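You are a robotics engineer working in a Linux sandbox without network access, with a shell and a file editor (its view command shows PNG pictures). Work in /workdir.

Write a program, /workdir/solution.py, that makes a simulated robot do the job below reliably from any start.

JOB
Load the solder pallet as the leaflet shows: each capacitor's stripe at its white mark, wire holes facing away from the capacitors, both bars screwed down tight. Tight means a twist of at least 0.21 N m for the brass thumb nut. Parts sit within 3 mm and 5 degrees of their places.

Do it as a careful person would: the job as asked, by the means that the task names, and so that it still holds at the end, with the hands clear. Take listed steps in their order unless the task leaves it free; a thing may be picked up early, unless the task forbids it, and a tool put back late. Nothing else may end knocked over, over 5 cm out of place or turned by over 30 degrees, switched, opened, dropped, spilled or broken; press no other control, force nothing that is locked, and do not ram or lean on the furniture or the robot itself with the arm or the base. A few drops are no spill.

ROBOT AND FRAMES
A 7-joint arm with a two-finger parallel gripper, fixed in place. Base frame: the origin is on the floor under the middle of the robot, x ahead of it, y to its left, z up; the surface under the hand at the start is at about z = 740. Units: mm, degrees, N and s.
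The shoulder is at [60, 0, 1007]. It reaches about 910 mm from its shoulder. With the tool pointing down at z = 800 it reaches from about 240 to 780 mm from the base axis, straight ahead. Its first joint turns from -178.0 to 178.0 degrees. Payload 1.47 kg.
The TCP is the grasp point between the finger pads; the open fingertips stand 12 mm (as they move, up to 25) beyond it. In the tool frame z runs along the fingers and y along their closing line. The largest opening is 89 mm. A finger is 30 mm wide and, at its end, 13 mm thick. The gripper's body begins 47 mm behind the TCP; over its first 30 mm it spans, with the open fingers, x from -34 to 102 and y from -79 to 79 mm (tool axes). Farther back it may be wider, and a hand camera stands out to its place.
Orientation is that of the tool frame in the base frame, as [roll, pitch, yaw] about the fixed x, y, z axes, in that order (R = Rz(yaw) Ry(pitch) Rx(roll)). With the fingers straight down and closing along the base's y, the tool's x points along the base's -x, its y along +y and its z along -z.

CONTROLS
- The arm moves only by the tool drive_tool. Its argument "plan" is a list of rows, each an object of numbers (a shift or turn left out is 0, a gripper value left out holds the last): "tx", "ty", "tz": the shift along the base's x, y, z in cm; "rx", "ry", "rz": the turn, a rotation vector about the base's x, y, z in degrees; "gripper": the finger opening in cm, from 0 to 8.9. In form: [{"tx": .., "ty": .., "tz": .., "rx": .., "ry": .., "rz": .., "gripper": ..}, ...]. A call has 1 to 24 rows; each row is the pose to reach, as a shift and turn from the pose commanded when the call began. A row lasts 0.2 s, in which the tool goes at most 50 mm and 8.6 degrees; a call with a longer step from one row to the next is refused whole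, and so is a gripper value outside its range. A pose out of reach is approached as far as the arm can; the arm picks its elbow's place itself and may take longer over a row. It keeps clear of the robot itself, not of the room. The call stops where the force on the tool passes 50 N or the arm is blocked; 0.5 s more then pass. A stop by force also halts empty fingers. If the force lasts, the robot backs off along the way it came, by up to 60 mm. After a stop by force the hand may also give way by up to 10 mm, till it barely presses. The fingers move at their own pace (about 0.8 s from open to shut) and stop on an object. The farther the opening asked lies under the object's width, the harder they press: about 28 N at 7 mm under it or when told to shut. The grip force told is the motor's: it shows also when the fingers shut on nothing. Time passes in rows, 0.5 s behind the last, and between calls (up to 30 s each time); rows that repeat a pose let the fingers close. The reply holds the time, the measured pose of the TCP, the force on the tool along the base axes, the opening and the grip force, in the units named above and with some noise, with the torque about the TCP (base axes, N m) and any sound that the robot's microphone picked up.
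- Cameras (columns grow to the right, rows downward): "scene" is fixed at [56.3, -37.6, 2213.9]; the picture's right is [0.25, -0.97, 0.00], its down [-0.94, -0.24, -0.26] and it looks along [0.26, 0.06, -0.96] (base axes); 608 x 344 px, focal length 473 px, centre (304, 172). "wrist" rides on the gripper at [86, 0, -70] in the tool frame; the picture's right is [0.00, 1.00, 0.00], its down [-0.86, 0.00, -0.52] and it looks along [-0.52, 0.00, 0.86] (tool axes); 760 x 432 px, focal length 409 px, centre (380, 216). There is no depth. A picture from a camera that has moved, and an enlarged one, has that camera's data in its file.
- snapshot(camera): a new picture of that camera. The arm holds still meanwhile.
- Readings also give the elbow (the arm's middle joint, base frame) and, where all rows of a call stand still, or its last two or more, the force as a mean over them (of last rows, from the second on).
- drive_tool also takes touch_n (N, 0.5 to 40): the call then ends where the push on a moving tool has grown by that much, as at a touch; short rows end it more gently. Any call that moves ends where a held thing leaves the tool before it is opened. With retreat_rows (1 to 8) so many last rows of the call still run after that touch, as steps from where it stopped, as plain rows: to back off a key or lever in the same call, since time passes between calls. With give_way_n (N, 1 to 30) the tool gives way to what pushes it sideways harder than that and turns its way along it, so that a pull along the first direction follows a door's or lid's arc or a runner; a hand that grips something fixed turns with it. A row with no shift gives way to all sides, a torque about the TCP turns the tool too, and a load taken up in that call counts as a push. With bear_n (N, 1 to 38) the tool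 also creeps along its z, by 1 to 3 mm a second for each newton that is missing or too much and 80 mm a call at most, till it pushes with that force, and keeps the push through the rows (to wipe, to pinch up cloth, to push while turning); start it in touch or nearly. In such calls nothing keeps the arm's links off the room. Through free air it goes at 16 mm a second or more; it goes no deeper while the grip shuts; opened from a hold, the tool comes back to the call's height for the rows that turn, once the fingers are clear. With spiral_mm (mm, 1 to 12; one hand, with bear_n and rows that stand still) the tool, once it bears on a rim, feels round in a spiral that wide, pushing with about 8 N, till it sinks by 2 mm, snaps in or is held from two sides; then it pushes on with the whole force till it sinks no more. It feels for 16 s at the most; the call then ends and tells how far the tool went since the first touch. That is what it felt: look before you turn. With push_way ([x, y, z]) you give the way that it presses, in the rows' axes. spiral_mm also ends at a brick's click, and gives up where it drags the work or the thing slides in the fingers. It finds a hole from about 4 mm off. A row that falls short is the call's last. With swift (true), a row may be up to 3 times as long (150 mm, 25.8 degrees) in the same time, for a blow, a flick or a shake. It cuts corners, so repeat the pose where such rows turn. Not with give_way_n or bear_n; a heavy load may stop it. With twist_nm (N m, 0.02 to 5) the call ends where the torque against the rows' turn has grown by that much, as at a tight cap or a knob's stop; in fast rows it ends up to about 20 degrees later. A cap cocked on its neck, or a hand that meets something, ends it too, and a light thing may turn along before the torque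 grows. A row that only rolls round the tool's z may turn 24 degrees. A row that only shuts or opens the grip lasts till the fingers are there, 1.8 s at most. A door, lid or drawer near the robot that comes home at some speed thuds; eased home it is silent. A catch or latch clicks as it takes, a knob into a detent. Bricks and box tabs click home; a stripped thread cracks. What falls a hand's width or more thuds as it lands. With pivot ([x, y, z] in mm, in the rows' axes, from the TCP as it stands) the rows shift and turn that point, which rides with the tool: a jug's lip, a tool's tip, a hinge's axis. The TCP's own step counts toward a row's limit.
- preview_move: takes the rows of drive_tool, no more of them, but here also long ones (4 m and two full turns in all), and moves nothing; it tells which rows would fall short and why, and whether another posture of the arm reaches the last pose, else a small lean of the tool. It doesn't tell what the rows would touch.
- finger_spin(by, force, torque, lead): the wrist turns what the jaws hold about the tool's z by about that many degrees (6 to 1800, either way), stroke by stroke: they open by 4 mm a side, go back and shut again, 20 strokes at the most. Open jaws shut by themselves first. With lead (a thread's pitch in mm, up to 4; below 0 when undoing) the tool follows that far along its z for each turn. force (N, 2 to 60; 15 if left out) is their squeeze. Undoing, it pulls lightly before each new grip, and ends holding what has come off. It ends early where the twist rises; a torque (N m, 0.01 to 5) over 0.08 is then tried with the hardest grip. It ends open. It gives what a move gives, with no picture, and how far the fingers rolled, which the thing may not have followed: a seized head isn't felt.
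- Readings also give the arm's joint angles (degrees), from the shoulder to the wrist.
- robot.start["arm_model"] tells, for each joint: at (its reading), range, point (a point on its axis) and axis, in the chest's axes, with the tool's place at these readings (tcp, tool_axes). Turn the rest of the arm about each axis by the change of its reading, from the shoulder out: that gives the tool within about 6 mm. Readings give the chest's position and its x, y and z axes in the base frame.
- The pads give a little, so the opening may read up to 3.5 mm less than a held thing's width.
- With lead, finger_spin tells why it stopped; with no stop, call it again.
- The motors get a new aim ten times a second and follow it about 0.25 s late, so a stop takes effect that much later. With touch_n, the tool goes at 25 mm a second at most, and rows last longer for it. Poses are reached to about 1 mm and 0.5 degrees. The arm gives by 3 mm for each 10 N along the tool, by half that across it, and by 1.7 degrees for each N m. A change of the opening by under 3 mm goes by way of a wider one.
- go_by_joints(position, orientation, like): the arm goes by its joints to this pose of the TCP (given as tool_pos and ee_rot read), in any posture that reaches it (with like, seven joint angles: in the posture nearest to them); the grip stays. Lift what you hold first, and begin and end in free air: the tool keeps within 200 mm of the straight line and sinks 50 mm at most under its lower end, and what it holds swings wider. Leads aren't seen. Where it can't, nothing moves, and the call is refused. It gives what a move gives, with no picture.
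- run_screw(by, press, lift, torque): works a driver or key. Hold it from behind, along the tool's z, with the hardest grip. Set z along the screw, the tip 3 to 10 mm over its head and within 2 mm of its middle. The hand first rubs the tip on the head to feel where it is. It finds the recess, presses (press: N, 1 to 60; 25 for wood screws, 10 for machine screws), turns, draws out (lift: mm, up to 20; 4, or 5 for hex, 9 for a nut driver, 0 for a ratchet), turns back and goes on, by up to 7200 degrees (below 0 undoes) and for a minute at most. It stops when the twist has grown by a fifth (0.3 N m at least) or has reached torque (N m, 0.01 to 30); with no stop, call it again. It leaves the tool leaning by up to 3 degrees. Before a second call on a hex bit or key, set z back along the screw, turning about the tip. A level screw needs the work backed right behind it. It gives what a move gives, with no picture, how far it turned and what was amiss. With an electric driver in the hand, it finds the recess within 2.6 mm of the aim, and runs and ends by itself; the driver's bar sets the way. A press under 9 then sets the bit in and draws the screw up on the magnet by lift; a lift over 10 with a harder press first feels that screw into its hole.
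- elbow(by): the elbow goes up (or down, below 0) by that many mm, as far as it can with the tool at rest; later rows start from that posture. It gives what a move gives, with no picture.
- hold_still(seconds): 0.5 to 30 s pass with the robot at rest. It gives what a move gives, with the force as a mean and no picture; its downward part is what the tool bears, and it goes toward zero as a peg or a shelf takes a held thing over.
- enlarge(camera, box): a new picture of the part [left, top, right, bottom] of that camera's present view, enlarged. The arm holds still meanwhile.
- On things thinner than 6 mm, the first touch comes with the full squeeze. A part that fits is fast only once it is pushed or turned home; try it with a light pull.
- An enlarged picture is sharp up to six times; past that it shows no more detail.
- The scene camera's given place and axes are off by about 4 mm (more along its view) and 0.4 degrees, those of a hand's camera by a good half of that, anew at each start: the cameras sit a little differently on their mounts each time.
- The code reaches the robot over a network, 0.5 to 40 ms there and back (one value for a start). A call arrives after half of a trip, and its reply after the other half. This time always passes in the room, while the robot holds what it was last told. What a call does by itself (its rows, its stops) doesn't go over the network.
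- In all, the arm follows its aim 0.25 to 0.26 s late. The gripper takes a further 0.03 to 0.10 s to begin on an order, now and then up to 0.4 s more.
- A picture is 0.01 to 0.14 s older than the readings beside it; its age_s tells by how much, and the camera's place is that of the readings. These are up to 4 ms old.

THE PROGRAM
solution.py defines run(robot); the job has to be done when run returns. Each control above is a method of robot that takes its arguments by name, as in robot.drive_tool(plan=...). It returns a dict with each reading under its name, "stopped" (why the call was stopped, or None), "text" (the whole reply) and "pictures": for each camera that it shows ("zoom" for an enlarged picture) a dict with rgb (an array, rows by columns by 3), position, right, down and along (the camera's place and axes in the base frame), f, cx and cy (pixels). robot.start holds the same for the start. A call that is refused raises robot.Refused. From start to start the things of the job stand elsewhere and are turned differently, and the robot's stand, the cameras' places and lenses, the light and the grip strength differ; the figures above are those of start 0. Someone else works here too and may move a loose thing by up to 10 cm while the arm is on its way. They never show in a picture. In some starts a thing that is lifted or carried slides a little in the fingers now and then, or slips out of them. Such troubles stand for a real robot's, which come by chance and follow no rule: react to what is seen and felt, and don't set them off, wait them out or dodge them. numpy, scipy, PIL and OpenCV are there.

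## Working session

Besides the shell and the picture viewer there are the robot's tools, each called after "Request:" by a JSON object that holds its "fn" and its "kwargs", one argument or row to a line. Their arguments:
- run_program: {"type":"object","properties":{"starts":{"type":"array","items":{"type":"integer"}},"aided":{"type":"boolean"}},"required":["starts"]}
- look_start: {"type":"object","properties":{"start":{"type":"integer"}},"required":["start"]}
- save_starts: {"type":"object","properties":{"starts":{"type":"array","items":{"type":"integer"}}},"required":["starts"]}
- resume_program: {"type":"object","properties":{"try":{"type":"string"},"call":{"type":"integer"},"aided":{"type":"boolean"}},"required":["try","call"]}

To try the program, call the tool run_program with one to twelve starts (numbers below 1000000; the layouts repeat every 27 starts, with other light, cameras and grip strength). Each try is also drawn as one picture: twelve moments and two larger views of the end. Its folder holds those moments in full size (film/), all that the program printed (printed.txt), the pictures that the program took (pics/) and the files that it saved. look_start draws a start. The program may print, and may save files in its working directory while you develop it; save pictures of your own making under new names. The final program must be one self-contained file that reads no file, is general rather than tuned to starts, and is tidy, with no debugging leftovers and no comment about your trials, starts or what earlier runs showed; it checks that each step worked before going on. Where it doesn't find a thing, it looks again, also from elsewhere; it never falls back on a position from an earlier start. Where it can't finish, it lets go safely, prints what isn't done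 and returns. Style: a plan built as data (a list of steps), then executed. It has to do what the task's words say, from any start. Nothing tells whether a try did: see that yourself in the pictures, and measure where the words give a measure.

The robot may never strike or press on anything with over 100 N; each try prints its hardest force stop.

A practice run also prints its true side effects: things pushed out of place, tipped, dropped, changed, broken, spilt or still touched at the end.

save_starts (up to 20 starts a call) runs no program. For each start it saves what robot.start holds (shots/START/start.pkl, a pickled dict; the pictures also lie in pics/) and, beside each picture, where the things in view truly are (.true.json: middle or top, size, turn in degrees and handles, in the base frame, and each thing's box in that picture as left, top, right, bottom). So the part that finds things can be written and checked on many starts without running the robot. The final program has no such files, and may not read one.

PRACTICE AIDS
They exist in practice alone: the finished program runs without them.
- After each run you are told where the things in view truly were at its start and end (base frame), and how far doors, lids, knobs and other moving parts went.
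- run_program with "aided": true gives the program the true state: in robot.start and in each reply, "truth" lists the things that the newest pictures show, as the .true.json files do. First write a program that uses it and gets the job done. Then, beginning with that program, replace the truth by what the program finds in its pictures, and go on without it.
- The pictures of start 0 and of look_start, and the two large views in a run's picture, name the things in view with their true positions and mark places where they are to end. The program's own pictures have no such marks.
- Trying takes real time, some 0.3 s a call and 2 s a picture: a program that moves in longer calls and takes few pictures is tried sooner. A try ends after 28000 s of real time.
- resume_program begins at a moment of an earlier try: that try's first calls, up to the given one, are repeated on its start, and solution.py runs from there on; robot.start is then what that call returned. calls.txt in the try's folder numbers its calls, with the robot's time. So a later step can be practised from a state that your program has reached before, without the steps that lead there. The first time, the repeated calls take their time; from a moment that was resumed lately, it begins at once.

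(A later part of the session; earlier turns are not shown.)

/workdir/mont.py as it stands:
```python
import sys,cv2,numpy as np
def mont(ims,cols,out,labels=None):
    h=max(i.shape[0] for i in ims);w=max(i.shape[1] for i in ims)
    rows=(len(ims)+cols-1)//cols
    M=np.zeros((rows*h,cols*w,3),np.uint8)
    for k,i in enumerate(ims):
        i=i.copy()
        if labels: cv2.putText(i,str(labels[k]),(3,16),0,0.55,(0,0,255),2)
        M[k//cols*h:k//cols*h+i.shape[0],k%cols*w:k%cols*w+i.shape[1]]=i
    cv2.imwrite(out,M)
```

View /workdir/view/a.png

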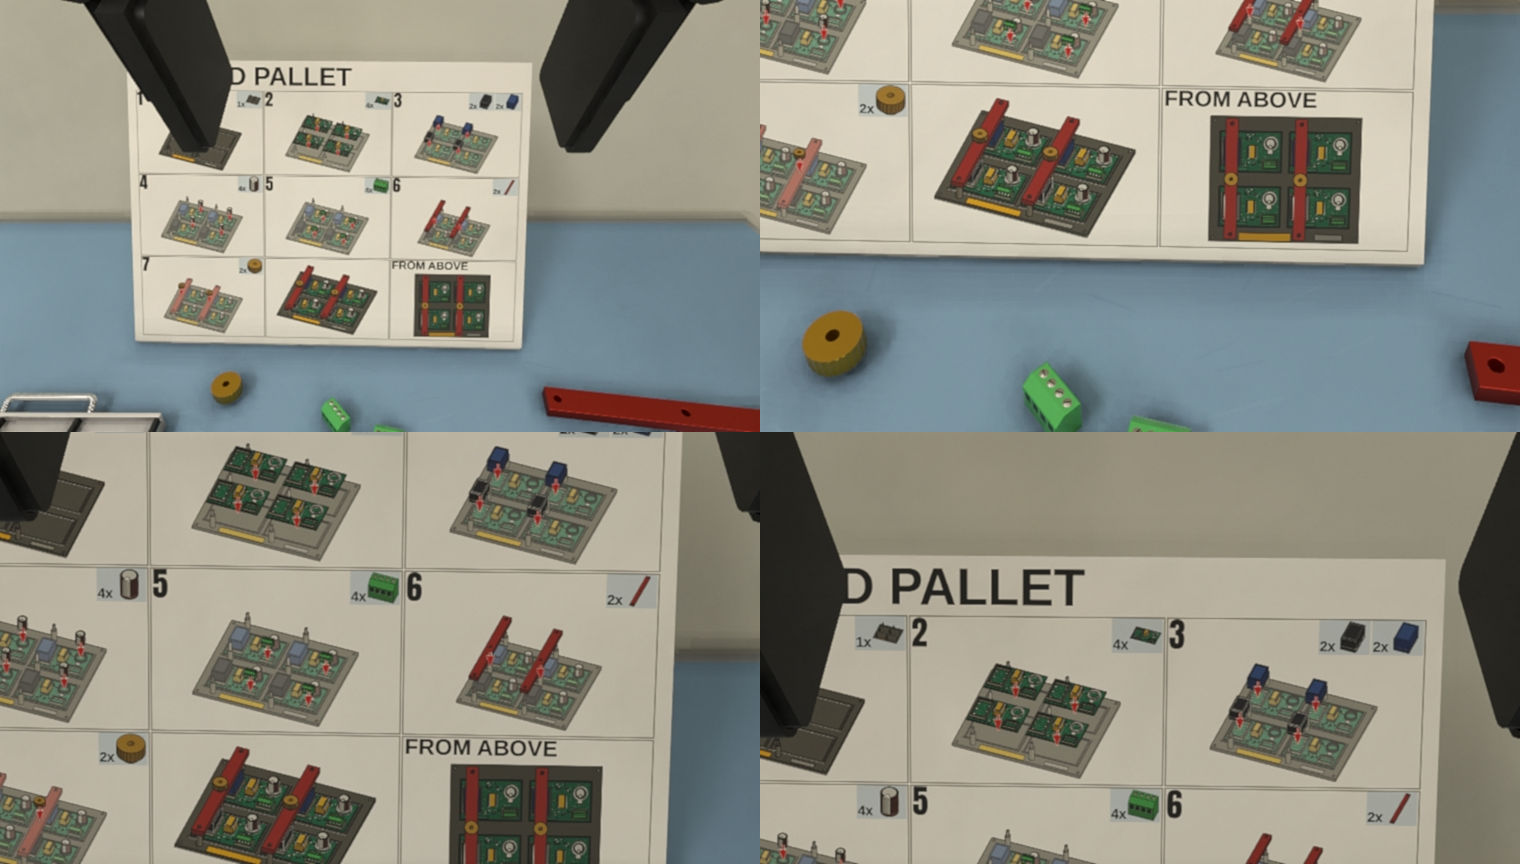

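View /workdir/runs/004_start0/film.png

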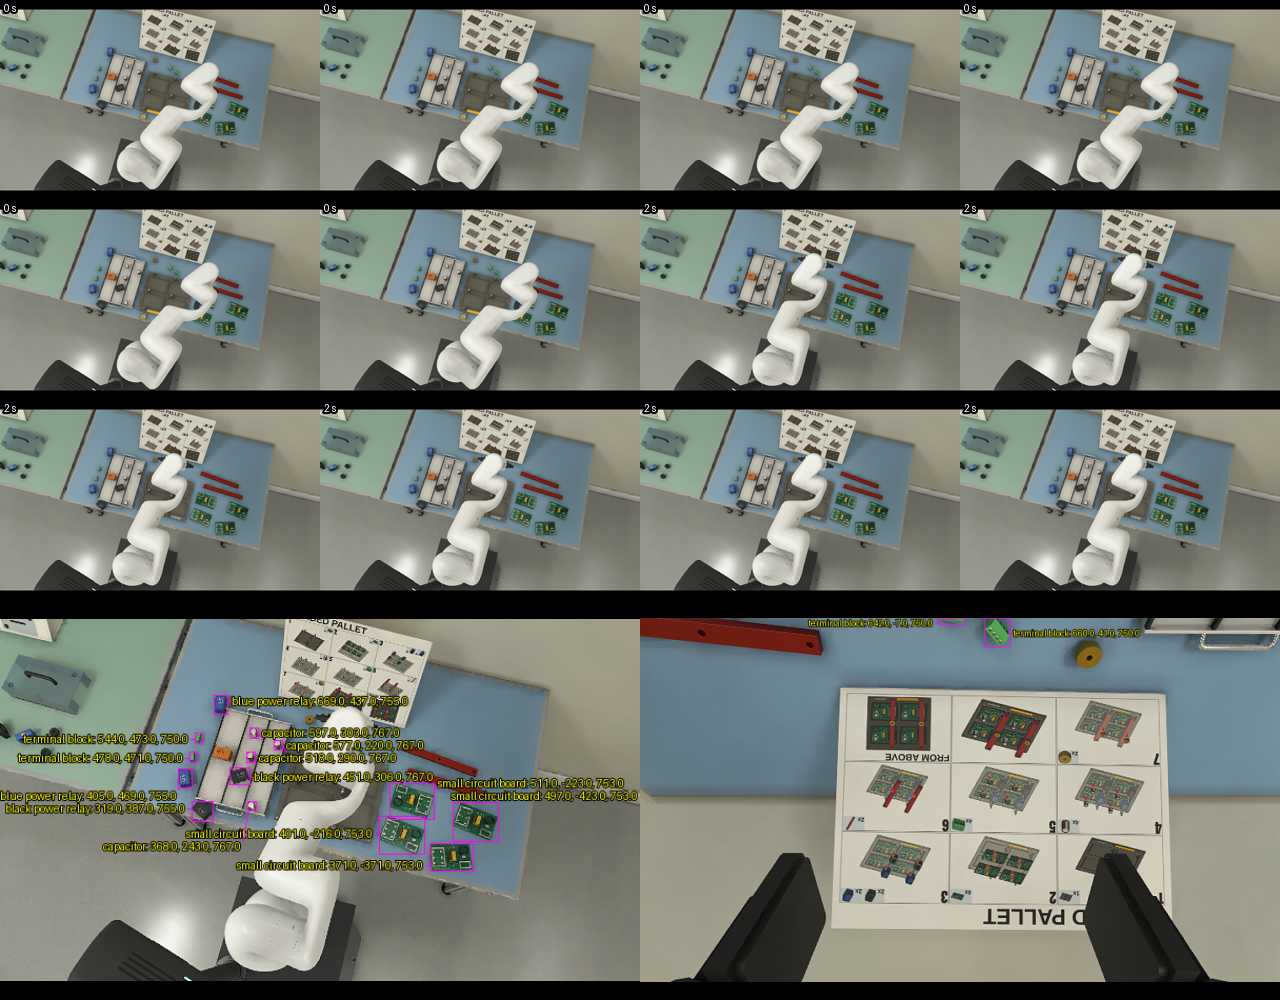

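```bash
cd /workdir && cat > base.py <<'E'
import numpy as np, cv2, pickle
from scipy.spatial.transform import Rotation as Rot
def pose(r): return np.array(r['tool_pos'],float), Rot.from_euler('xyz',r['ee_rot'],degrees=True)
DOWN=Rot.from_euler('xyz',[180,0,180],degrees=True)
def Rz(a): return Rot.from_euler('z',a,degrees=True)
def Ry(a): return Rot.from_euler('y',a,degrees=True)
def Rx(a): return Rot.from_euler('x',a,degrees=True)
class A:
    def __init__(s,robot): s.robot=robot; s.r=robot.start; s.p,s.R=pose(s.r)
    def go(s,p,R=None,g=None,step=45,hold=0,v=False,**kw):
        R=s.R if R is None else R
        d=np.array(p,float)-s.p; rv=(R*s.R.inv()).as_rotvec(degrees=True)
        n=int(max(1,np.ceil(np.linalg.norm(d)/step),np.ceil(np.linalg.norm(rv)/8)))
        fr=[k/n for k in range(1,n+1)]+[1]*hold
        done=0
        while fr:
            c,fr=fr[:24],fr[24:]
            rows=[]
            for f in c:
                f-=done
                row=dict(tx=d[0]*f/10,ty=d[1]*f/10,tz=d[2]*f/10,rx=rv[0]*f,ry=rv[1]*f,rz=rv[2]*f)
                if g is not None: row['gripper']=g/10
                rows.append(row)
            done=c[-1]
            s.r=s.robot.drive_tool(plan=rows,**kw)
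            if s.r['stopped']: break
        if s.r['stopped']: print('STOP',s.r['text']); s.p,s.R=pose(s.r)
        else: s.p,s.R=np.array(p,float),R
        if v: print(s.r['text'])
        return s.r
    def snap(s): return s.robot.snapshot(camera='wrist')['pictures']['wrist']
    def zoom(s,pic,P,k):
        u,v=proj(pic,P); w,h=380/k,216/k
        u=np.clip(u,w,760-w); v=np.clip(v,h,432-h)
        return s.robot.enlarge(camera='wrist',box=[u-w,v-h,u+w,v+h])['pictures']['zoom']
    def look(s,P,dist,yaw=0,tilt=0,**kw):
        # camera axis through P; tilt 0 = camera straight down
        R=Rz(yaw)*Ry(31.2-tilt)*DOWN
        al=R.apply([-0.518,0,0.855]); cam=np.array(P)-al*dist
        return s.go(cam-R.apply([86,0,-70]),R,**kw)
def proj(pic,P):
    d=np.array(P,float)-pic['position']; z=d@pic['along']
    return np.stack([pic['cx']+pic['f']*(d@pic['right'])/z,pic['cy']+pic['f']*(d@pic['down'])/z],-1)
def back(pic,u,v,z):
    d=pic['along']+pic['right']*(u-pic['cx'])/pic['f']+pic['down']*(v-pic['cy'])/pic['f']
    return pic['position']+d*(z-pic['position'][2])/d[2]
E
cat base.py > solution.py; cat >> solution.py <<'E'
def run(robot):
    a=A(robot)
    a.go([480,30,1100],Ry(-15)*DOWN)
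    p=a.snap()
    a.zoom(p,[880,20,860],1.8)
    a.look([480,0,740],470,tilt=5)
    a.snap()
    robot.snapshot(camera='scene')
E
```

```text
(no output)
```

Request:
{"fn": "run_program", "kwargs": {
  "starts": [1,2,3,4,5,6,7,8,15,22,24,27]
}}

```text
start 1: the program ran to its end; ended at 5 s after 6 calls; force stops 0; side effects: none; picture: runs/005_start1/film.png
truly, at the start (base frame, mm): small circuit board middle [414.0, -513.0, 753.0], turned 101.0 degrees; small circuit board middle [422.0, -289.0, 753.0], turned -97.0 degrees; small circuit board middle [528.0, -436.0, 753.0], turned 93.0 degrees; small circuit board middle [848.0, -340.0, 753.0], turned -95.0 degrees; blue power relay middle [363.0, 358.0, 755.0], turned -5.0 degrees; blue power relay middle [513.0, 433.0, 755.0], turned 125.0 degrees; black power relay middle [665.0, 431.0, 755.0], turned -154.0 degrees; black power relay middle [668.0, 349.0, 767.0], turned 80.0 degrees; capacitor middle [760.0, 327.0, 755.0], turned -116.0 degrees; capacitor middle [576.0, 263.0, 767.0], turned -127.0 degrees; capacitor middle [507.0, 343.0, 767.0], turned 88.0 degrees; capacitor middle [487.0, 278.0, 767.0], turned -155.0 degrees; terminal block middle [695.0, 48.0, 750.0], turned -169.0 degrees; terminal block middle [458.0, 358.0, 762.0], turned -151.0 degrees; terminal block middle [706.0, 112.0, 750.0], turned -53.0 degrees; terminal block middle [744.0, -65.0, 750.0], turned 59.0 degrees
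truly, at the end (base frame, mm): small circuit board middle [414.0, -513.0, 753.0], turned 101.0 degrees; small circuit board middle [422.0, -289.0, 753.0], turned -97.0 degrees; small circuit board middle [528.0, -436.0, 753.0], turned 93.0 degrees; small circuit board middle [848.0, -340.0, 753.0], turned -95.0 degrees; blue power relay middle [363.0, 358.0, 755.0], turned -5.0 degrees; blue power relay middle [513.0, 433.0, 755.0], turned 125.0 degrees; black power relay middle [665.0, 431.0, 755.0], turned -154.0 degrees; black power relay middle [668.0, 349.0, 767.0], turned 80.0 degrees; capacitor middle [760.0, 327.0, 755.0], turned -116.0 degrees; capacitor middle [576.0, 263.0, 767.0], turned -127.0 degrees; capacitor middle [507.0, 343.0, 767.0], turned 88.0 degrees; capacitor middle [487.0, 278.0, 767.0], turned -155.0 degrees; terminal block middle [695.0, 48.0, 750.0], turned -169.0 degrees; terminal block middle [458.0, 358.0, 762.0], turned -151.0 degrees; terminal block middle [706.0, 112.0, 750.0], turned -53.0 degrees; terminal block middle [744.0, -65.0, 750.0], turned 59.0 degrees

start 2: the program ran to its end; ended at 3 s after 6 calls; force stops 0; side effects: none; picture: runs/005_start2/film.png
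truly, at the start (base frame, mm): small circuit board middle [427.0, -498.0, 753.0], turned -104.0 degrees; small circuit board middle [551.0, -259.0, 753.0], turned -93.0 degrees; small circuit board middle [431.0, -293.0, 753.0], turned -89.0 degrees; small circuit board middle [772.0, -338.0, 753.0], turned -175.0 degrees; blue power relay middle [708.0, 123.0, 755.0], turned 44.0 degrees; blue power relay middle [575.0, 195.0, 767.0], turned 131.0 degrees; black power relay middle [449.0, 407.0, 755.0], turned 121.0 degrees; black power relay middle [593.0, 406.0, 755.0], turned 35.0 degrees; capacitor middle [741.0, 335.0, 755.0], turned -46.0 degrees; capacitor middle [631.0, 265.0, 767.0], turned 97.0 degrees; capacitor middle [529.0, 281.0, 767.0], turned 83.0 degrees; capacitor middle [448.0, 259.0, 767.0], turned -55.0 degrees; terminal block middle [750.0, 224.0, 750.0], turned 127.0 degrees; terminal block middle [439.0, 142.0, 750.0], turned -180.0 degrees; terminal block middle [677.0, 260.0, 762.0], turned 174.0 degrees; terminal block middle [783.0, 342.0, 750.0], turned -61.0 degrees
truly, at the end (base frame, mm): small circuit board middle [427.0, -498.0, 753.0], turned -104.0 degrees; small circuit board middle [551.0, -259.0, 753.0], turned -93.0 degrees; small circuit board middle [431.0, -293.0, 753.0], turned -89.0 degrees; small circuit board middle [772.0, -338.0, 753.0], turned -175.0 degrees; blue power relay middle [708.0, 123.0, 755.0], turned 44.0 degrees; blue power relay middle [575.0, 195.0, 767.0], turned 131.0 degrees; black power relay middle [449.0, 407.0, 755.0], turned 121.0 degrees; black power relay middle [593.0, 406.0, 755.0], turned 35.0 degrees; capacitor middle [741.0, 335.0, 755.0], turned -46.0 degrees; capacitor middle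 [631.0, 265.0, 767.0], turned 97.0 degrees; capacitor middle [529.0, 281.0, 767.0], turned 83.0 degrees; capacitor middle [448.0, 259.0, 767.0], turned -55.0 degrees; terminal block middle [750.0, 224.0, 750.0], turned 127.0 degrees; terminal block middle [439.0, 142.0, 750.0], turned -180.0 degrees; terminal block middle [677.0, 260.0, 762.0], turned 174.0 degrees; terminal block middle [783.0, 342.0, 750.0], turned -61.0 degrees

start 3: the program ran to its end; ended at 4 s after 6 calls; force stops 0; side effects: none; picture: runs/005_start3/film.png
truly, at the start (base frame, mm): small circuit board middle [366.0, -437.0, 753.0], turned -93.0 degrees; small circuit board middle [376.0, -219.0, 753.0], turned -102.0 degrees; small circuit board middle [541.0, -366.0, 753.0], turned -88.0 degrees; small circuit board middle [538.0, -168.0, 753.0], turned -91.0 degrees; blue power relay middle [414.0, 426.0, 767.0], turned -85.0 degrees; blue power relay middle [734.0, 331.0, 755.0], turned -140.0 degrees; black power relay middle [326.0, 473.0, 755.0], turned 177.0 degrees; black power relay middle [534.0, 532.0, 755.0], turned 20.0 degrees; capacitor middle [604.0, 270.0, 767.0], turned -26.0 degrees; capacitor middle [522.0, 233.0, 756.0], turned -68.0 degrees; capacitor middle [481.0, 361.0, 767.0], turned -30.0 degrees; capacitor middle [408.0, 275.0, 767.0], turned -89.0 degrees; terminal block middle [649.0, 187.0, 750.0], turned 23.0 degrees; terminal block middle [465.0, 510.0, 750.0], turned 24.0 degrees; terminal block middle [634.0, 509.0, 750.0], turned 152.0 degrees; terminal block middle [324.0, 302.0, 750.0], turned 35.0 degrees
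truly, at the end (base frame, mm): small circuit board middle [366.0, -437.0, 753.0], turned -93.0 degrees; small circuit board middle [376.0, -219.0, 753.0], turned -102.0 degrees; small circuit board middle [541.0, -366.0, 753.0], turned -88.0 degrees; small circuit board middle [538.0, -168.0, 753.0], turned -91.0 degrees; blue power relay middle [414.0, 426.0, 767.0], turned -85.0 degrees; blue power relay middle [734.0, 331.0, 755.0], turned -140.0 degrees; black power relay middle [326.0, 473.0, 755.0], turned 177.0 degrees; black power relay middle [534.0, 532.0, 755.0], turned 20.0 degrees; capacitor middle [604.0, 270.0, 767.0], turned -26.0 degrees; capacitor middle [522.0, 233.0, 756.0], turned -68.0 degrees; capacitor middle [481.0, 361.0, 767.0], turned -30.0 degrees; capacitor middle [408.0, 275.0, 767.0], turned -89.0 degrees; terminal block middle [649.0, 187.0, 750.0], turned 23.0 degrees; terminal block middle [465.0, 510.0, 750.0], turned 24.0 degrees; terminal block middle [634.0, 509.0, 750.0], turned 152.0 degrees; terminal block middle [324.0, 302.0, 750.0], turned 35.0 degrees

start 4: the program ran to its end; ended at 3 s after 6 calls; force stops 0; side effects: none; picture: runs/005_start4/film.png
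truly, at the start (base frame, mm): small circuit board middle [411.0, -403.0, 753.0], turned 79.0 degrees; small circuit board middle [720.0, -482.0, 753.0], turned 94.0 degrees; small circuit board middle [540.0, -414.0, 753.0], turned -81.0 degrees; small circuit board middle [532.0, -261.0, 753.0], turned -87.0 degrees; blue power relay middle [586.0, 394.0, 755.0], turned -169.0 degrees; blue power relay middle [485.0, 424.0, 755.0], turned 169.0 degrees; black power relay middle [381.0, 309.0, 755.0], turned 4.0 degrees; black power relay middle [701.0, 409.0, 755.0], turned -175.0 degrees; capacitor middle [700.0, 227.0, 767.0], turned -31.0 degrees; capacitor middle [592.0, 177.0, 767.0], turned -129.0 degrees; capacitor middle [574.0, 235.0, 767.0], turned -174.0 degrees; capacitor middle [514.0, 177.0, 767.0], turned -1.0 degrees; terminal block middle [395.0, 174.0, 750.0], turned -11.0 degrees; terminal block middle [488.0, 310.0, 762.0], turned 120.0 degrees; terminal block middle [654.0, 397.0, 750.0], turned 56.0 degrees; terminal block middle [477.0, 184.0, 762.0], turned 11.0 degrees
truly, at the end (base frame, mm): small circuit board middle [411.0, -403.0, 753.0], turned 79.0 degrees; small circuit board middle [720.0, -482.0, 753.0], turned 94.0 degrees; small circuit board middle [540.0, -414.0, 753.0], turned -81.0 degrees; small circuit board middle [532.0, -261.0, 753.0], turned -87.0 degrees; blue power relay middle [586.0, 394.0, 755.0], turned -169.0 degrees; blue power relay middle [485.0, 424.0, 755.0], turned 169.0 degrees; black power relay middle [381.0, 309.0, 755.0], turned 4.0 degrees; black power relay middle [701.0, 409.0, 755.0], turned -175.0 degrees; capacitor middle [700.0, 227.0, 767.0], turned -31.0 degrees; capacitor middle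 [592.0, 177.0, 767.0], turned -129.0 degrees; capacitor middle [574.0, 235.0, 767.0], turned -174.0 degrees; capacitor middle [514.0, 177.0, 767.0], turned -1.0 degrees; terminal block middle [395.0, 174.0, 750.0], turned -11.0 degrees; terminal block middle [488.0, 310.0, 762.0], turned 120.0 degrees; terminal block middle [654.0, 397.0, 750.0], turned 56.0 degrees; terminal block middle [477.0, 184.0, 762.0], turned 11.0 degrees

start 5: the program ran to its end; ended at 3 s after 6 calls; force stops 0; side effects: none; picture: runs/005_start5/film.png
truly, at the start (base frame, mm): small circuit board middle [369.0, -529.0, 753.0], turned 77.0 degrees; small circuit board middle [382.0, -331.0, 753.0], turned -95.0 degrees; small circuit board middle [505.0, -479.0, 753.0], turned -94.0 degrees; small circuit board middle [496.0, -328.0, 753.0], turned -93.0 degrees; blue power relay middle [605.0, 360.0, 755.0], turned -114.0 degrees; blue power relay middle [733.0, 292.0, 755.0], turned -17.0 degrees; black power relay middle [432.0, 346.0, 755.0], turned 163.0 degrees; black power relay middle [708.0, 220.0, 755.0], turned 84.0 degrees; capacitor middle [597.0, 201.0, 767.0], turned -70.0 degrees; capacitor middle [543.0, 131.0, 767.0], turned -94.0 degrees; capacitor middle [439.0, 122.0, 767.0], turned -48.0 degrees; terminal block middle [341.0, 321.0, 750.0], turned 37.0 degrees; terminal block middle [386.0, 191.0, 762.0], turned 165.0 degrees; terminal block middle [649.0, 61.0, 750.0], turned 34.0 degrees; terminal block middle [384.0, 150.0, 762.0], turned -21.0 degrees; hold-down bar middle [664.0, -191.0, 746.0], turned 3.0 degrees
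truly, at the end (base frame, mm): small circuit board middle [369.0, -529.0, 753.0], turned 77.0 degrees; small circuit board middle [382.0, -331.0, 753.0], turned -95.0 degrees; small circuit board middle [505.0, -479.0, 753.0], turned -94.0 degrees; small circuit board middle [496.0, -328.0, 753.0], turned -93.0 degrees; blue power relay middle [605.0, 360.0, 755.0], turned -114.0 degrees; blue power relay middle [733.0, 292.0, 755.0], turned -17.0 degrees; black power relay middle [432.0, 346.0, 755.0], turned 163.0 degrees; black power relay middle [708.0, 220.0, 755.0], turned 84.0 degrees; capacitor middle [543.0, 131.0, 767.0], turned -94.0 degrees; capacitor middle [439.0, 122.0, 767.0], turned -48.0 degrees; capacitor middle [329.0, 110.0, 755.0], turned 122.0 degrees; terminal block middle [341.0, 321.0, 750.0], turned 37.0 degrees; terminal block middle [386.0, 191.0, 762.0], turned 165.0 degrees; terminal block middle [649.0, 61.0, 750.0], turned 34.0 degrees; terminal block middle [384.0, 150.0, 762.0], turned -21.0 degrees; hold-down bar middle [664.0, -191.0, 746.0], turned 3.0 degrees

start 6: the program ran to its end; ended at 5 s after 6 calls; force stops 0; side effects: none; picture: runs/005_start6/film.png
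truly, at the start (base frame, mm): small circuit board middle [328.0, -293.0, 753.0], turned -85.0 degrees; small circuit board middle [330.0, -113.0, 753.0], turned -86.0 degrees; small circuit board middle [443.0, -278.0, 753.0], turned -101.0 degrees; small circuit board middle [443.0, -124.0, 753.0], turned -83.0 degrees; blue power relay middle [267.0, 462.0, 755.0], turned -34.0 degrees; blue power relay middle [616.0, 574.0, 755.0], turned 103.0 degrees; black power relay middle [337.0, 554.0, 755.0], turned -87.0 degrees; black power relay middle [673.0, 514.0, 755.0], turned 119.0 degrees; capacitor middle [574.0, 383.0, 767.0], turned -60.0 degrees; capacitor middle [481.0, 397.0, 767.0], turned -125.0 degrees; capacitor middle [420.0, 397.0, 767.0], turned -30.0 degrees; capacitor middle [325.0, 400.0, 767.0], turned -115.0 degrees; terminal block middle [261.0, 524.0, 750.0], turned -67.0 degrees; terminal block middle [532.0, 337.0, 762.0], turned 132.0 degrees; terminal block middle [664.0, 126.0, 750.0], turned -169.0 degrees; terminal block middle [687.0, 421.0, 750.0], turned -125.0 degrees
truly, at the end (base frame, mm): small circuit board middle [328.0, -293.0, 753.0], turned -85.0 degrees; small circuit board middle [330.0, -113.0, 753.0], turned -86.0 degrees; small circuit board middle [443.0, -278.0, 753.0], turned -101.0 degrees; small circuit board middle [443.0, -124.0, 753.0], turned -83.0 degrees; blue power relay middle [267.0, 462.0, 755.0], turned -34.0 degrees; blue power relay middle [616.0, 574.0, 755.0], turned 103.0 degrees; black power relay middle [337.0, 554.0, 755.0], turned -87.0 degrees; black power relay middle [673.0, 514.0, 755.0], turned 119.0 degrees; capacitor middle [574.0, 383.0, 767.0], turned -60.0 degrees; capacitor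 middle [481.0, 397.0, 767.0], turned -125.0 degrees; capacitor middle [420.0, 397.0, 767.0], turned -30.0 degrees; capacitor middle [325.0, 400.0, 767.0], turned -115.0 degrees; terminal block middle [261.0, 524.0, 750.0], turned -67.0 degrees; terminal block middle [532.0, 337.0, 762.0], turned 132.0 degrees; terminal block middle [664.0, 126.0, 750.0], turned -169.0 degrees; terminal block middle [687.0, 421.0, 750.0], turned -125.0 degrees

start 7: the program ran to its end; ended at 4 s after 6 calls; force stops 0; side effects: none; picture: runs/005_start7/film.png
truly, at the start (base frame, mm): small circuit board middle [319.0, -483.0, 753.0], turned 93.0 degrees; small circuit board middle [323.0, -330.0, 753.0], turned -112.0 degrees; small circuit board middle [435.0, -602.0, 753.0], turned 102.0 degrees; small circuit board middle [453.0, -354.0, 753.0], turned -104.0 degrees; blue power relay middle [267.0, 57.0, 755.0], turned -177.0 degrees; blue power relay middle [536.0, 376.0, 755.0], turned 50.0 degrees; black power relay middle [381.0, 347.0, 755.0], turned -81.0 degrees; black power relay middle [663.0, 223.0, 755.0], turned 157.0 degrees; capacitor middle [573.0, 129.0, 767.0], turned 141.0 degrees; capacitor middle [492.0, 211.0, 767.0], turned -125.0 degrees; capacitor middle [418.0, 193.0, 767.0], turned 104.0 degrees; capacitor middle [322.0, 283.0, 767.0], turned 168.0 degrees; terminal block middle [503.0, 271.0, 762.0], turned -68.0 degrees; terminal block middle [363.0, 207.0, 762.0], turned 107.0 degrees; terminal block middle [655.0, 14.0, 750.0], turned -179.0 degrees; terminal block middle [485.0, 130.0, 762.0], turned 99.0 degrees
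truly, at the end (base frame, mm): small circuit board middle [319.0, -483.0, 753.0], turned 93.0 degrees; small circuit board middle [323.0, -330.0, 753.0], turned -112.0 degrees; small circuit board middle [435.0, -602.0, 753.0], turned 102.0 degrees; small circuit board middle [453.0, -354.0, 753.0], turned -104.0 degrees; blue power relay middle [267.0, 57.0, 755.0], turned -177.0 degrees; blue power relay middle [536.0, 376.0, 755.0], turned 50.0 degrees; black power relay middle [381.0, 347.0, 755.0], turned -81.0 degrees; black power relay middle [663.0, 223.0, 755.0], turned 157.0 degrees; capacitor middle [573.0, 129.0, 767.0], turned 141.0 degrees; capacitor middle [492.0, 211.0, 767.0], turned -125.0 degrees; capacitor middle [418.0, 193.0, 767.0], turned 104.0 degrees; capacitor middle [322.0, 283.0, 767.0], turned 168.0 degrees; terminal block middle [503.0, 271.0, 762.0], turned -68.0 degrees; terminal block middle [363.0, 207.0, 762.0], turned 107.0 degrees; terminal block middle [655.0, 14.0, 750.0], turned -179.0 degrees; terminal block middle [485.0, 130.0, 762.0], turned 99.0 degrees

start 8: the program ran to its end; ended at 3 s after 6 calls; force stops 0; side effects: none; picture: runs/005_start8/film.png
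truly, at the start (base frame, mm): small circuit board middle [427.0, -483.0, 753.0], turned -112.0 degrees; small circuit board middle [424.0, -301.0, 753.0], turned -92.0 degrees; small circuit board middle [557.0, -442.0, 753.0], turned -96.0 degrees; small circuit board middle [533.0, -277.0, 753.0], turned -91.0 degrees; blue power relay middle [510.0, 431.0, 755.0], turned -20.0 degrees; blue power relay middle [391.0, 407.0, 755.0], turned -6.0 degrees; black power relay middle [497.0, 332.0, 767.0], turned 180.0 degrees; black power relay middle [776.0, 367.0, 755.0], turned 90.0 degrees; capacitor middle [717.0, 138.0, 755.0], turned 36.0 degrees; capacitor middle [604.0, 239.0, 767.0], turned -68.0 degrees; capacitor middle [525.0, 248.0, 767.0], turned -99.0 degrees; capacitor middle [448.0, 183.0, 767.0], turned 113.0 degrees; terminal block middle [684.0, 263.0, 762.0], turned 114.0 degrees; terminal block middle [688.0, 180.0, 762.0], turned 28.0 degrees; terminal block middle [568.0, 408.0, 750.0], turned -103.0 degrees; terminal block middle [707.0, -39.0, 750.0], turned 119.0 degrees
truly, at the end (base frame, mm): small circuit board middle [427.0, -483.0, 753.0], turned -112.0 degrees; small circuit board middle [424.0, -301.0, 753.0], turned -92.0 degrees; small circuit board middle [557.0, -442.0, 753.0], turned -96.0 degrees; small circuit board middle [533.0, -277.0, 753.0], turned -91.0 degrees; blue power relay middle [510.0, 431.0, 755.0], turned -20.0 degrees; blue power relay middle [391.0, 407.0, 755.0], turned -6.0 degrees; black power relay middle [497.0, 332.0, 767.0], turned 180.0 degrees; black power relay middle [776.0, 367.0, 755.0], turned 90.0 degrees; capacitor middle [717.0, 138.0, 755.0], turned 36.0 degrees; capacitor middle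 [604.0, 239.0, 767.0], turned -68.0 degrees; capacitor middle [525.0, 248.0, 767.0], turned -99.0 degrees; capacitor middle [448.0, 183.0, 767.0], turned 113.0 degrees; terminal block middle [684.0, 263.0, 762.0], turned 114.0 degrees; terminal block middle [688.0, 180.0, 762.0], turned 28.0 degrees; terminal block middle [568.0, 408.0, 750.0], turned -103.0 degrees; terminal block middle [707.0, -39.0, 750.0], turned 119.0 degrees

start 15: the program ran to its end; ended at 4 s after 6 calls; force stops 0; side effects: none; picture: runs/005_start15/film.png
truly, at the start (base frame, mm): small circuit board middle [410.0, -271.0, 753.0], turned 93.0 degrees; small circuit board middle [411.0, -117.0, 753.0], turned -89.0 degrees; small circuit board middle [551.0, -270.0, 753.0], turned -94.0 degrees; small circuit board middle [538.0, -115.0, 753.0], turned -92.0 degrees; blue power relay middle [395.0, 553.0, 755.0], turned -60.0 degrees; blue power relay middle [706.0, 234.0, 755.0], turned -164.0 degrees; black power relay middle [784.0, 395.0, 755.0], turned -85.0 degrees; black power relay middle [742.0, 330.0, 755.0], turned -129.0 degrees; capacitor middle [629.0, 403.0, 767.0], turned -110.0 degrees; capacitor middle [597.0, 349.0, 767.0], turned -49.0 degrees; capacitor middle [455.0, 414.0, 767.0], turned -136.0 degrees; capacitor middle [411.0, 371.0, 767.0], turned 66.0 degrees; terminal block middle [474.0, 582.0, 750.0], turned 171.0 degrees; terminal block middle [554.0, 326.0, 762.0], turned -115.0 degrees; terminal block middle [422.0, 283.0, 747.0], turned 179.0 degrees; terminal block middle [590.0, 567.0, 750.0], turned 142.0 degrees
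truly, at the end (base frame, mm): small circuit board middle [410.0, -271.0, 753.0], turned 93.0 degrees; small circuit board middle [411.0, -117.0, 753.0], turned -89.0 degrees; small circuit board middle [551.0, -270.0, 753.0], turned -94.0 degrees; small circuit board middle [538.0, -115.0, 753.0], turned -92.0 degrees; blue power relay middle [395.0, 553.0, 755.0], turned -60.0 degrees; blue power relay middle [706.0, 234.0, 755.0], turned -164.0 degrees; black power relay middle [784.0, 395.0, 755.0], turned -85.0 degrees; black power relay middle [742.0, 330.0, 755.0], turned -129.0 degrees; capacitor middle [629.0, 403.0, 767.0], turned -110.0 degrees; capacitor middle [597.0, 349.0, 767.0], turned -49.0 degrees; capacitor middle [455.0, 414.0, 767.0], turned -136.0 degrees; capacitor middle [411.0, 371.0, 767.0], turned 66.0 degrees; terminal block middle [474.0, 582.0, 750.0], turned 171.0 degrees; terminal block middle [554.0, 326.0, 762.0], turned -115.0 degrees; terminal block middle [422.0, 283.0, 747.0], turned 179.0 degrees; terminal block middle [590.0, 567.0, 750.0], turned 142.0 degrees

start 22: the program ran to its end; ended at 5 s after 6 calls; force stops 0; side effects: none; picture: runs/005_start22/film.png
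truly, at the start (base frame, mm): small circuit board middle [481.0, -559.0, 753.0], turned -8.0 degrees; small circuit board middle [432.0, -291.0, 753.0], turned -98.0 degrees; small circuit board middle [544.0, -418.0, 753.0], turned -93.0 degrees; small circuit board middle [542.0, -270.0, 753.0], turned -87.0 degrees; blue power relay middle [751.0, 329.0, 755.0], turned 150.0 degrees; blue power relay middle [370.0, 377.0, 755.0], turned 3.0 degrees; black power relay middle [472.0, 408.0, 755.0], turned -21.0 degrees; black power relay middle [697.0, 123.0, 755.0], turned -36.0 degrees; capacitor middle [610.0, 258.0, 767.0], turned 153.0 degrees; capacitor middle [579.0, 137.0, 755.0], turned -121.0 degrees; capacitor middle [531.0, 261.0, 767.0], turned -30.0 degrees; capacitor middle [507.0, 200.0, 767.0], turned -142.0 degrees; terminal block middle [695.0, 317.0, 762.0], turned 62.0 degrees; terminal block middle [734.0, 190.0, 750.0], turned 95.0 degrees; terminal block middle [723.0, 51.0, 750.0], turned 80.0 degrees; terminal block middle [449.0, 279.0, 762.0], turned 88.0 degrees
truly, at the end (base frame, mm): small circuit board middle [481.0, -559.0, 753.0], turned -8.0 degrees; small circuit board middle [432.0, -291.0, 753.0], turned -98.0 degrees; small circuit board middle [544.0, -418.0, 753.0], turned -93.0 degrees; small circuit board middle [542.0, -270.0, 753.0], turned -87.0 degrees; blue power relay middle [751.0, 329.0, 755.0], turned 150.0 degrees; blue power relay middle [370.0, 377.0, 755.0], turned 3.0 degrees; black power relay middle [472.0, 408.0, 755.0], turned -21.0 degrees; black power relay middle [697.0, 123.0, 755.0], turned -36.0 degrees; capacitor middle [610.0, 258.0, 767.0], turned 153.0 degrees; capacitor middle [579.0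, 137.0, 755.0], turned -121.0 degrees; capacitor middle [531.0, 261.0, 767.0], turned -30.0 degrees; capacitor middle [507.0, 200.0, 767.0], turned -142.0 degrees; terminal block middle [695.0, 317.0, 762.0], turned 62.0 degrees; terminal block middle [734.0, 190.0, 750.0], turned 95.0 degrees; terminal block middle [723.0, 51.0, 750.0], turned 80.0 degrees; terminal block middle [449.0, 279.0, 762.0], turned 88.0 degrees

start 24: the program ran to its end; ended at 5 s after 6 calls; force stops 0; side effects: none; picture: runs/005_start24/film.png
truly, at the start (base frame, mm): small circuit board middle [451.0, -446.0, 753.0], turned 34.0 degrees; small circuit board middle [384.0, -170.0, 753.0], turned -81.0 degrees; small circuit board middle [807.0, -260.0, 753.0], turned 125.0 degrees; small circuit board middle [493.0, -192.0, 753.0], turned -85.0 degrees; blue power relay middle [500.0, 520.0, 755.0], turned 8.0 degrees; blue power relay middle [438.0, 496.0, 755.0], turned -2.0 degrees; black power relay middle [695.0, 489.0, 755.0], turned 104.0 degrees; black power relay middle [417.0, 284.0, 767.0], turned 122.0 degrees; capacitor middle [565.0, 454.0, 767.0], turned 13.0 degrees; capacitor middle [540.0, 355.0, 767.0], turned -126.0 degrees; capacitor middle [479.0, 356.0, 767.0], turned -31.0 degrees; capacitor middle [372.0, 375.0, 767.0], turned -37.0 degrees; terminal block middle [338.0, 262.0, 750.0], turned 42.0 degrees; terminal block middle [531.0, 294.0, 762.0], turned -58.0 degrees; terminal block middle [325.0, 469.0, 750.0], turned 69.0 degrees; terminal block middle [705.0, 89.0, 750.0], turned -10.0 degrees
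truly, at the end (base frame, mm): small circuit board middle [451.0, -446.0, 753.0], turned 34.0 degrees; small circuit board middle [384.0, -170.0, 753.0], turned -81.0 degrees; small circuit board middle [807.0, -260.0, 753.0], turned 125.0 degrees; small circuit board middle [493.0, -192.0, 753.0], turned -85.0 degrees; blue power relay middle [500.0, 520.0, 755.0], turned 8.0 degrees; black power relay middle [417.0, 284.0, 767.0], turned 122.0 degrees; capacitor middle [540.0, 355.0, 767.0], turned -126.0 degrees; capacitor middle [479.0, 356.0, 767.0], turned -31.0 degrees; capacitor middle [372.0, 375.0, 767.0], turned -37.0 degrees; terminal block middle [338.0, 262.0, 750.0], turned 42.0 degrees; terminal block middle [531.0, 294.0, 762.0], turned -58.0 degrees; terminal block middle [705.0, 89.0, 750.0], turned -10.0 degrees; hold-down bar middle [638.0, -247.0, 746.0], turned -4.0 degrees; hold-down bar middle [579.0, -256.0, 746.0], turned -1.0 degrees; brass thumb nut middle [642.0, 7.0, 749.0], turned -1.0 degrees; brass thumb nut middle [648.0, 148.0, 749.0], turned -64.0 degrees

start 27: the program ran to its end; ended at 7 s after 6 calls; force stops 0; side effects: none; picture: runs/005_start27/film.png
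truly, at the start (base frame, mm): small circuit board middle [371.0, -371.0, 753.0], turned -74.0 degrees; small circuit board middle [401.0, -216.0, 753.0], turned -98.0 degrees; small circuit board middle [497.0, -423.0, 753.0], turned -99.0 degrees; small circuit board middle [511.0, -223.0, 753.0], turned 86.0 degrees; blue power relay middle [669.0, 437.0, 755.0], turned 100.0 degrees; blue power relay middle [405.0, 469.0, 755.0], turned -66.0 degrees; black power relay middle [319.0, 387.0, 755.0], turned -26.0 degrees; black power relay middle [451.0, 306.0, 767.0], turned 33.0 degrees; capacitor middle [597.0, 303.0, 767.0], turned -70.0 degrees; capacitor middle [577.0, 220.0, 767.0], turned -147.0 degrees; capacitor middle [518.0, 290.0, 767.0], turned 82.0 degrees; capacitor middle [368.0, 243.0, 767.0], turned -49.0 degrees; terminal block middle [478.0, 471.0, 750.0], turned -164.0 degrees; terminal block middle [642.0, -7.0, 750.0], turned 77.0 degrees; terminal block middle [660.0, 41.0, 750.0], turned -140.0 degrees; terminal block middle [544.0, 473.0, 750.0], turned -173.0 degrees
truly, at the end (base frame, mm): small circuit board middle [371.0, -371.0, 753.0], turned -74.0 degrees; small circuit board middle [401.0, -216.0, 753.0], turned -98.0 degrees; small circuit board middle [497.0, -423.0, 753.0], turned -99.0 degrees; small circuit board middle [511.0, -223.0, 753.0], turned 86.0 degrees; blue power relay middle [669.0, 437.0, 755.0], turned 100.0 degrees; blue power relay middle [405.0, 469.0, 755.0], turned -66.0 degrees; black power relay middle [319.0, 387.0, 755.0], turned -26.0 degrees; black power relay middle [451.0, 306.0, 767.0], turned 33.0 degrees; capacitor middle [597.0, 303.0, 767.0], turned -70.0 degrees; capacitor middle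 [577.0, 220.0, 767.0], turned -147.0 degrees; capacitor middle [518.0, 290.0, 767.0], turned 82.0 degrees; capacitor middle [368.0, 243.0, 767.0], turned -49.0 degrees; terminal block middle [478.0, 471.0, 750.0], turned -164.0 degrees; terminal block middle [642.0, -7.0, 750.0], turned 77.0 degrees; terminal block middle [660.0, 41.0, 750.0], turned -140.0 degrees; terminal block middle [544.0, 473.0, 750.0], turned -173.0 degrees
```

```bash
cd /workdir
python3 -c "
from mont import *
import glob
S=[1,2,3,4,5,6,7,8,15,22,24,27]
mont([cv2.resize(cv2.imread(f'runs/005_start{s}/pics/003_zoom.png')[::-1,::-1],None,fx=.85,fy=.85,interpolation=cv2.INTER_AREA) for s in S],3,'view/a.png',S)
mont([cv2.resize(cv2.imread(f'runs/005_start{s}/pics/005_wrist.png')[::-1,::-1],None,fx=.85,fy=.85,interpolation=cv2.INTER_AREA) for s in S],3,'view/b.png',S)
"
```

```text
[ WARN:0@0.349] global loadsave.cpp:275 findDecoder imread_('runs/005_start1/pics/005_wrist.png'): can't open/read file: check file path/integrity
Traceback (most recent call last):
  File "<string>", line 6, in <module>
    mont([cv2.resize(cv2.imread(f'runs/005_start{s}/pics/005_wrist.png')[::-1,::-1],None,fx=.85,fy=.85,interpolation=cv2.INTER_AREA) for s in S],3,'view/b.png',S)
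                     ~~~~~~~~~~~~~~~~~~~~~~~~~~~~~~~~~~~~~~~~~~~~~~~~~~~^^^^^^^^^^^
TypeError: 'NoneType' object is not subscriptable
```

View /workdir/view/a.png

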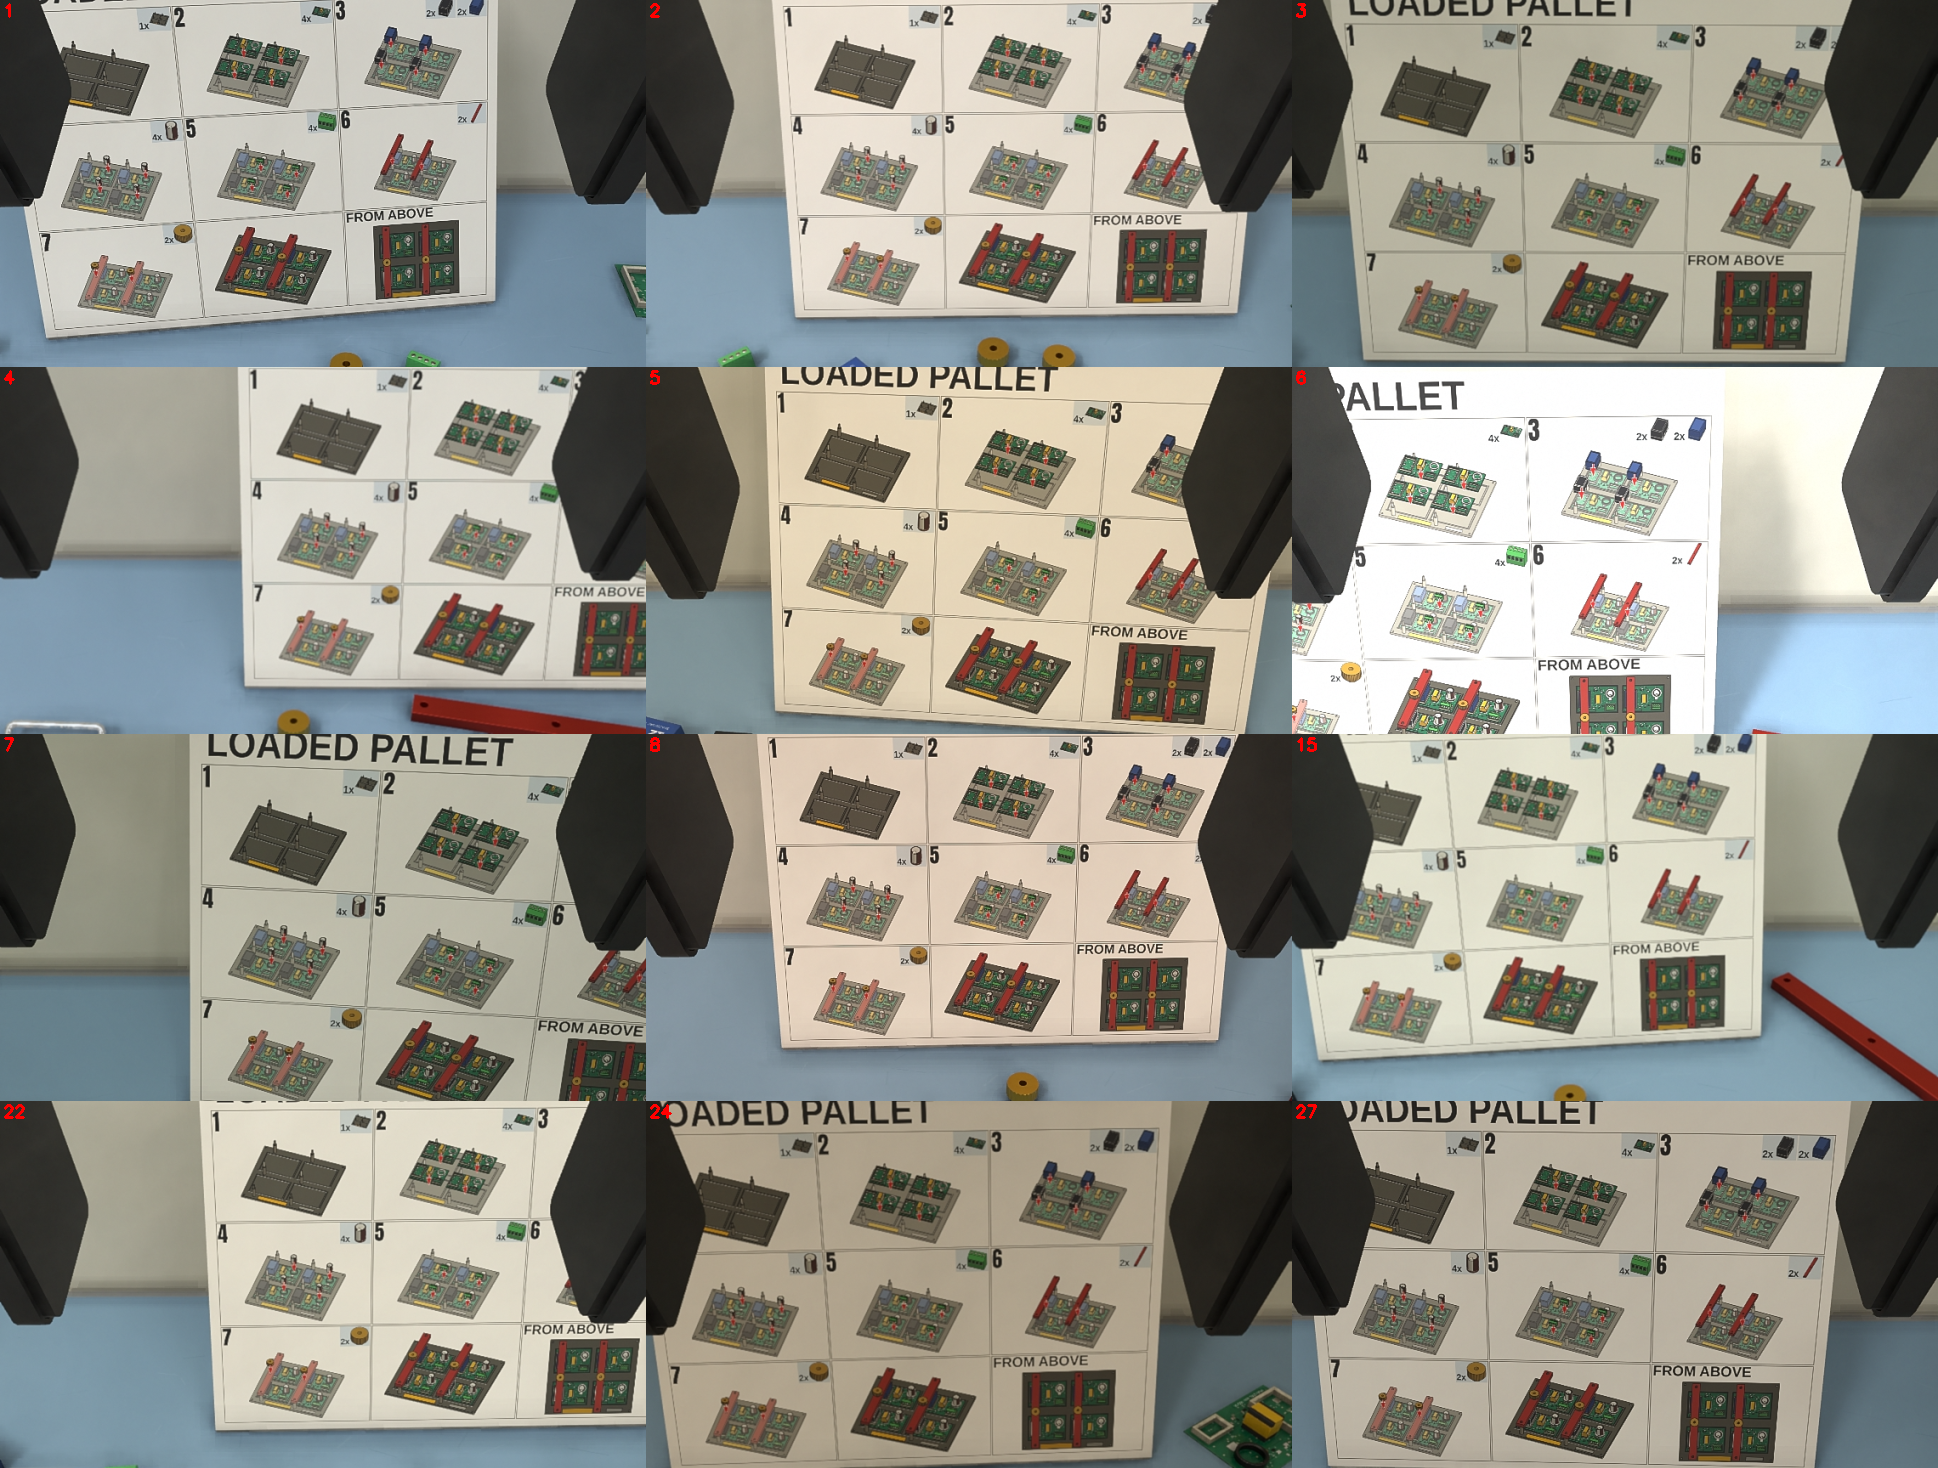

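View /workdir/view/b.png

```text
The path /workdir/view/b.png does not exist. Please provide a valid path.
```

```bash
cd /workdir && cat runs/005_start1/calls.txt; ls runs/005_start1/pics; cat base.py > solution.py; cat >> solution.py <<'E'
def run(robot):
    a=A(robot)
    a.go([560,0,1080],Ry(-25)*DOWN)
    p=a.snap()
    def zz(u,v,k): robot.enlarge(camera='wrist',box=[u-380/k,v-216/k,u+380/k,v+216/k])
    zz(760-452,432-300,5); zz(760-320,432-300,5); zz(760-455,432-138,5); zz(760-325,432-220,5); zz(760-200,432-220,5)
    a.go([450,-100,1000],DOWN)
    # board
    a.look([511,-223,742],200,tilt=0); p=a.snap(); a.zoom(p,[511,-223,742],2)
    a.look([511,-223,742],200,tilt=35); p=a.snap(); a.zoom(p,[511,-223,742],2)
    a.look([511,-223,742],200,tilt=35,yaw=-90); p=a.snap(); a.zoom(p,[511,-223,742],2)
    # pallet
    a.look([480,10,750],320,tilt=0); p=a.snap()
    a.look([480,10,750],320,tilt=35); p=a.snap(); a.zoom(p,[480,50,770],3)
    # terminal
    a.look([642,-7,750],200,tilt=35); p=a.snap(); a.zoom(p,[650,17,750],3)
    a.look([642,-7,750],200,tilt=10); p=a.snap(); a.zoom(p,[650,17,750],3)
    a.look([690,120,750],200,tilt=35); p=a.snap()
    a.look([560,280,767],220,tilt=35); p=a.snap();a.zoom(p,[577,220,767],4)
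    a.look([560,280,767],220,tilt=0); p=a.snap();a.zoom(p,[577,220,767],4)
    a.look([451,380,767],220,tilt=35); p=a.snap();a.zoom(p,[451,306,767],3);a.zoom(p,[405,469,755],3);a.zoom(p,[478,471,755],4)
E
```

```text
1 2.0 s drive_tool
2 2.0 s snapshot
3 2.1 s enlarge
4 5.0 s drive_tool
5 5.1 s snapshot
6 5.1 s snapshot
000_scene.json
000_scene.png
000_wrist.json
000_wrist.png
002_wrist.json
002_wrist.png
003_zoom.json
003_zoom.png
006_wrist.json
006_wrist.png
007_scene.json
007_scene.png
```

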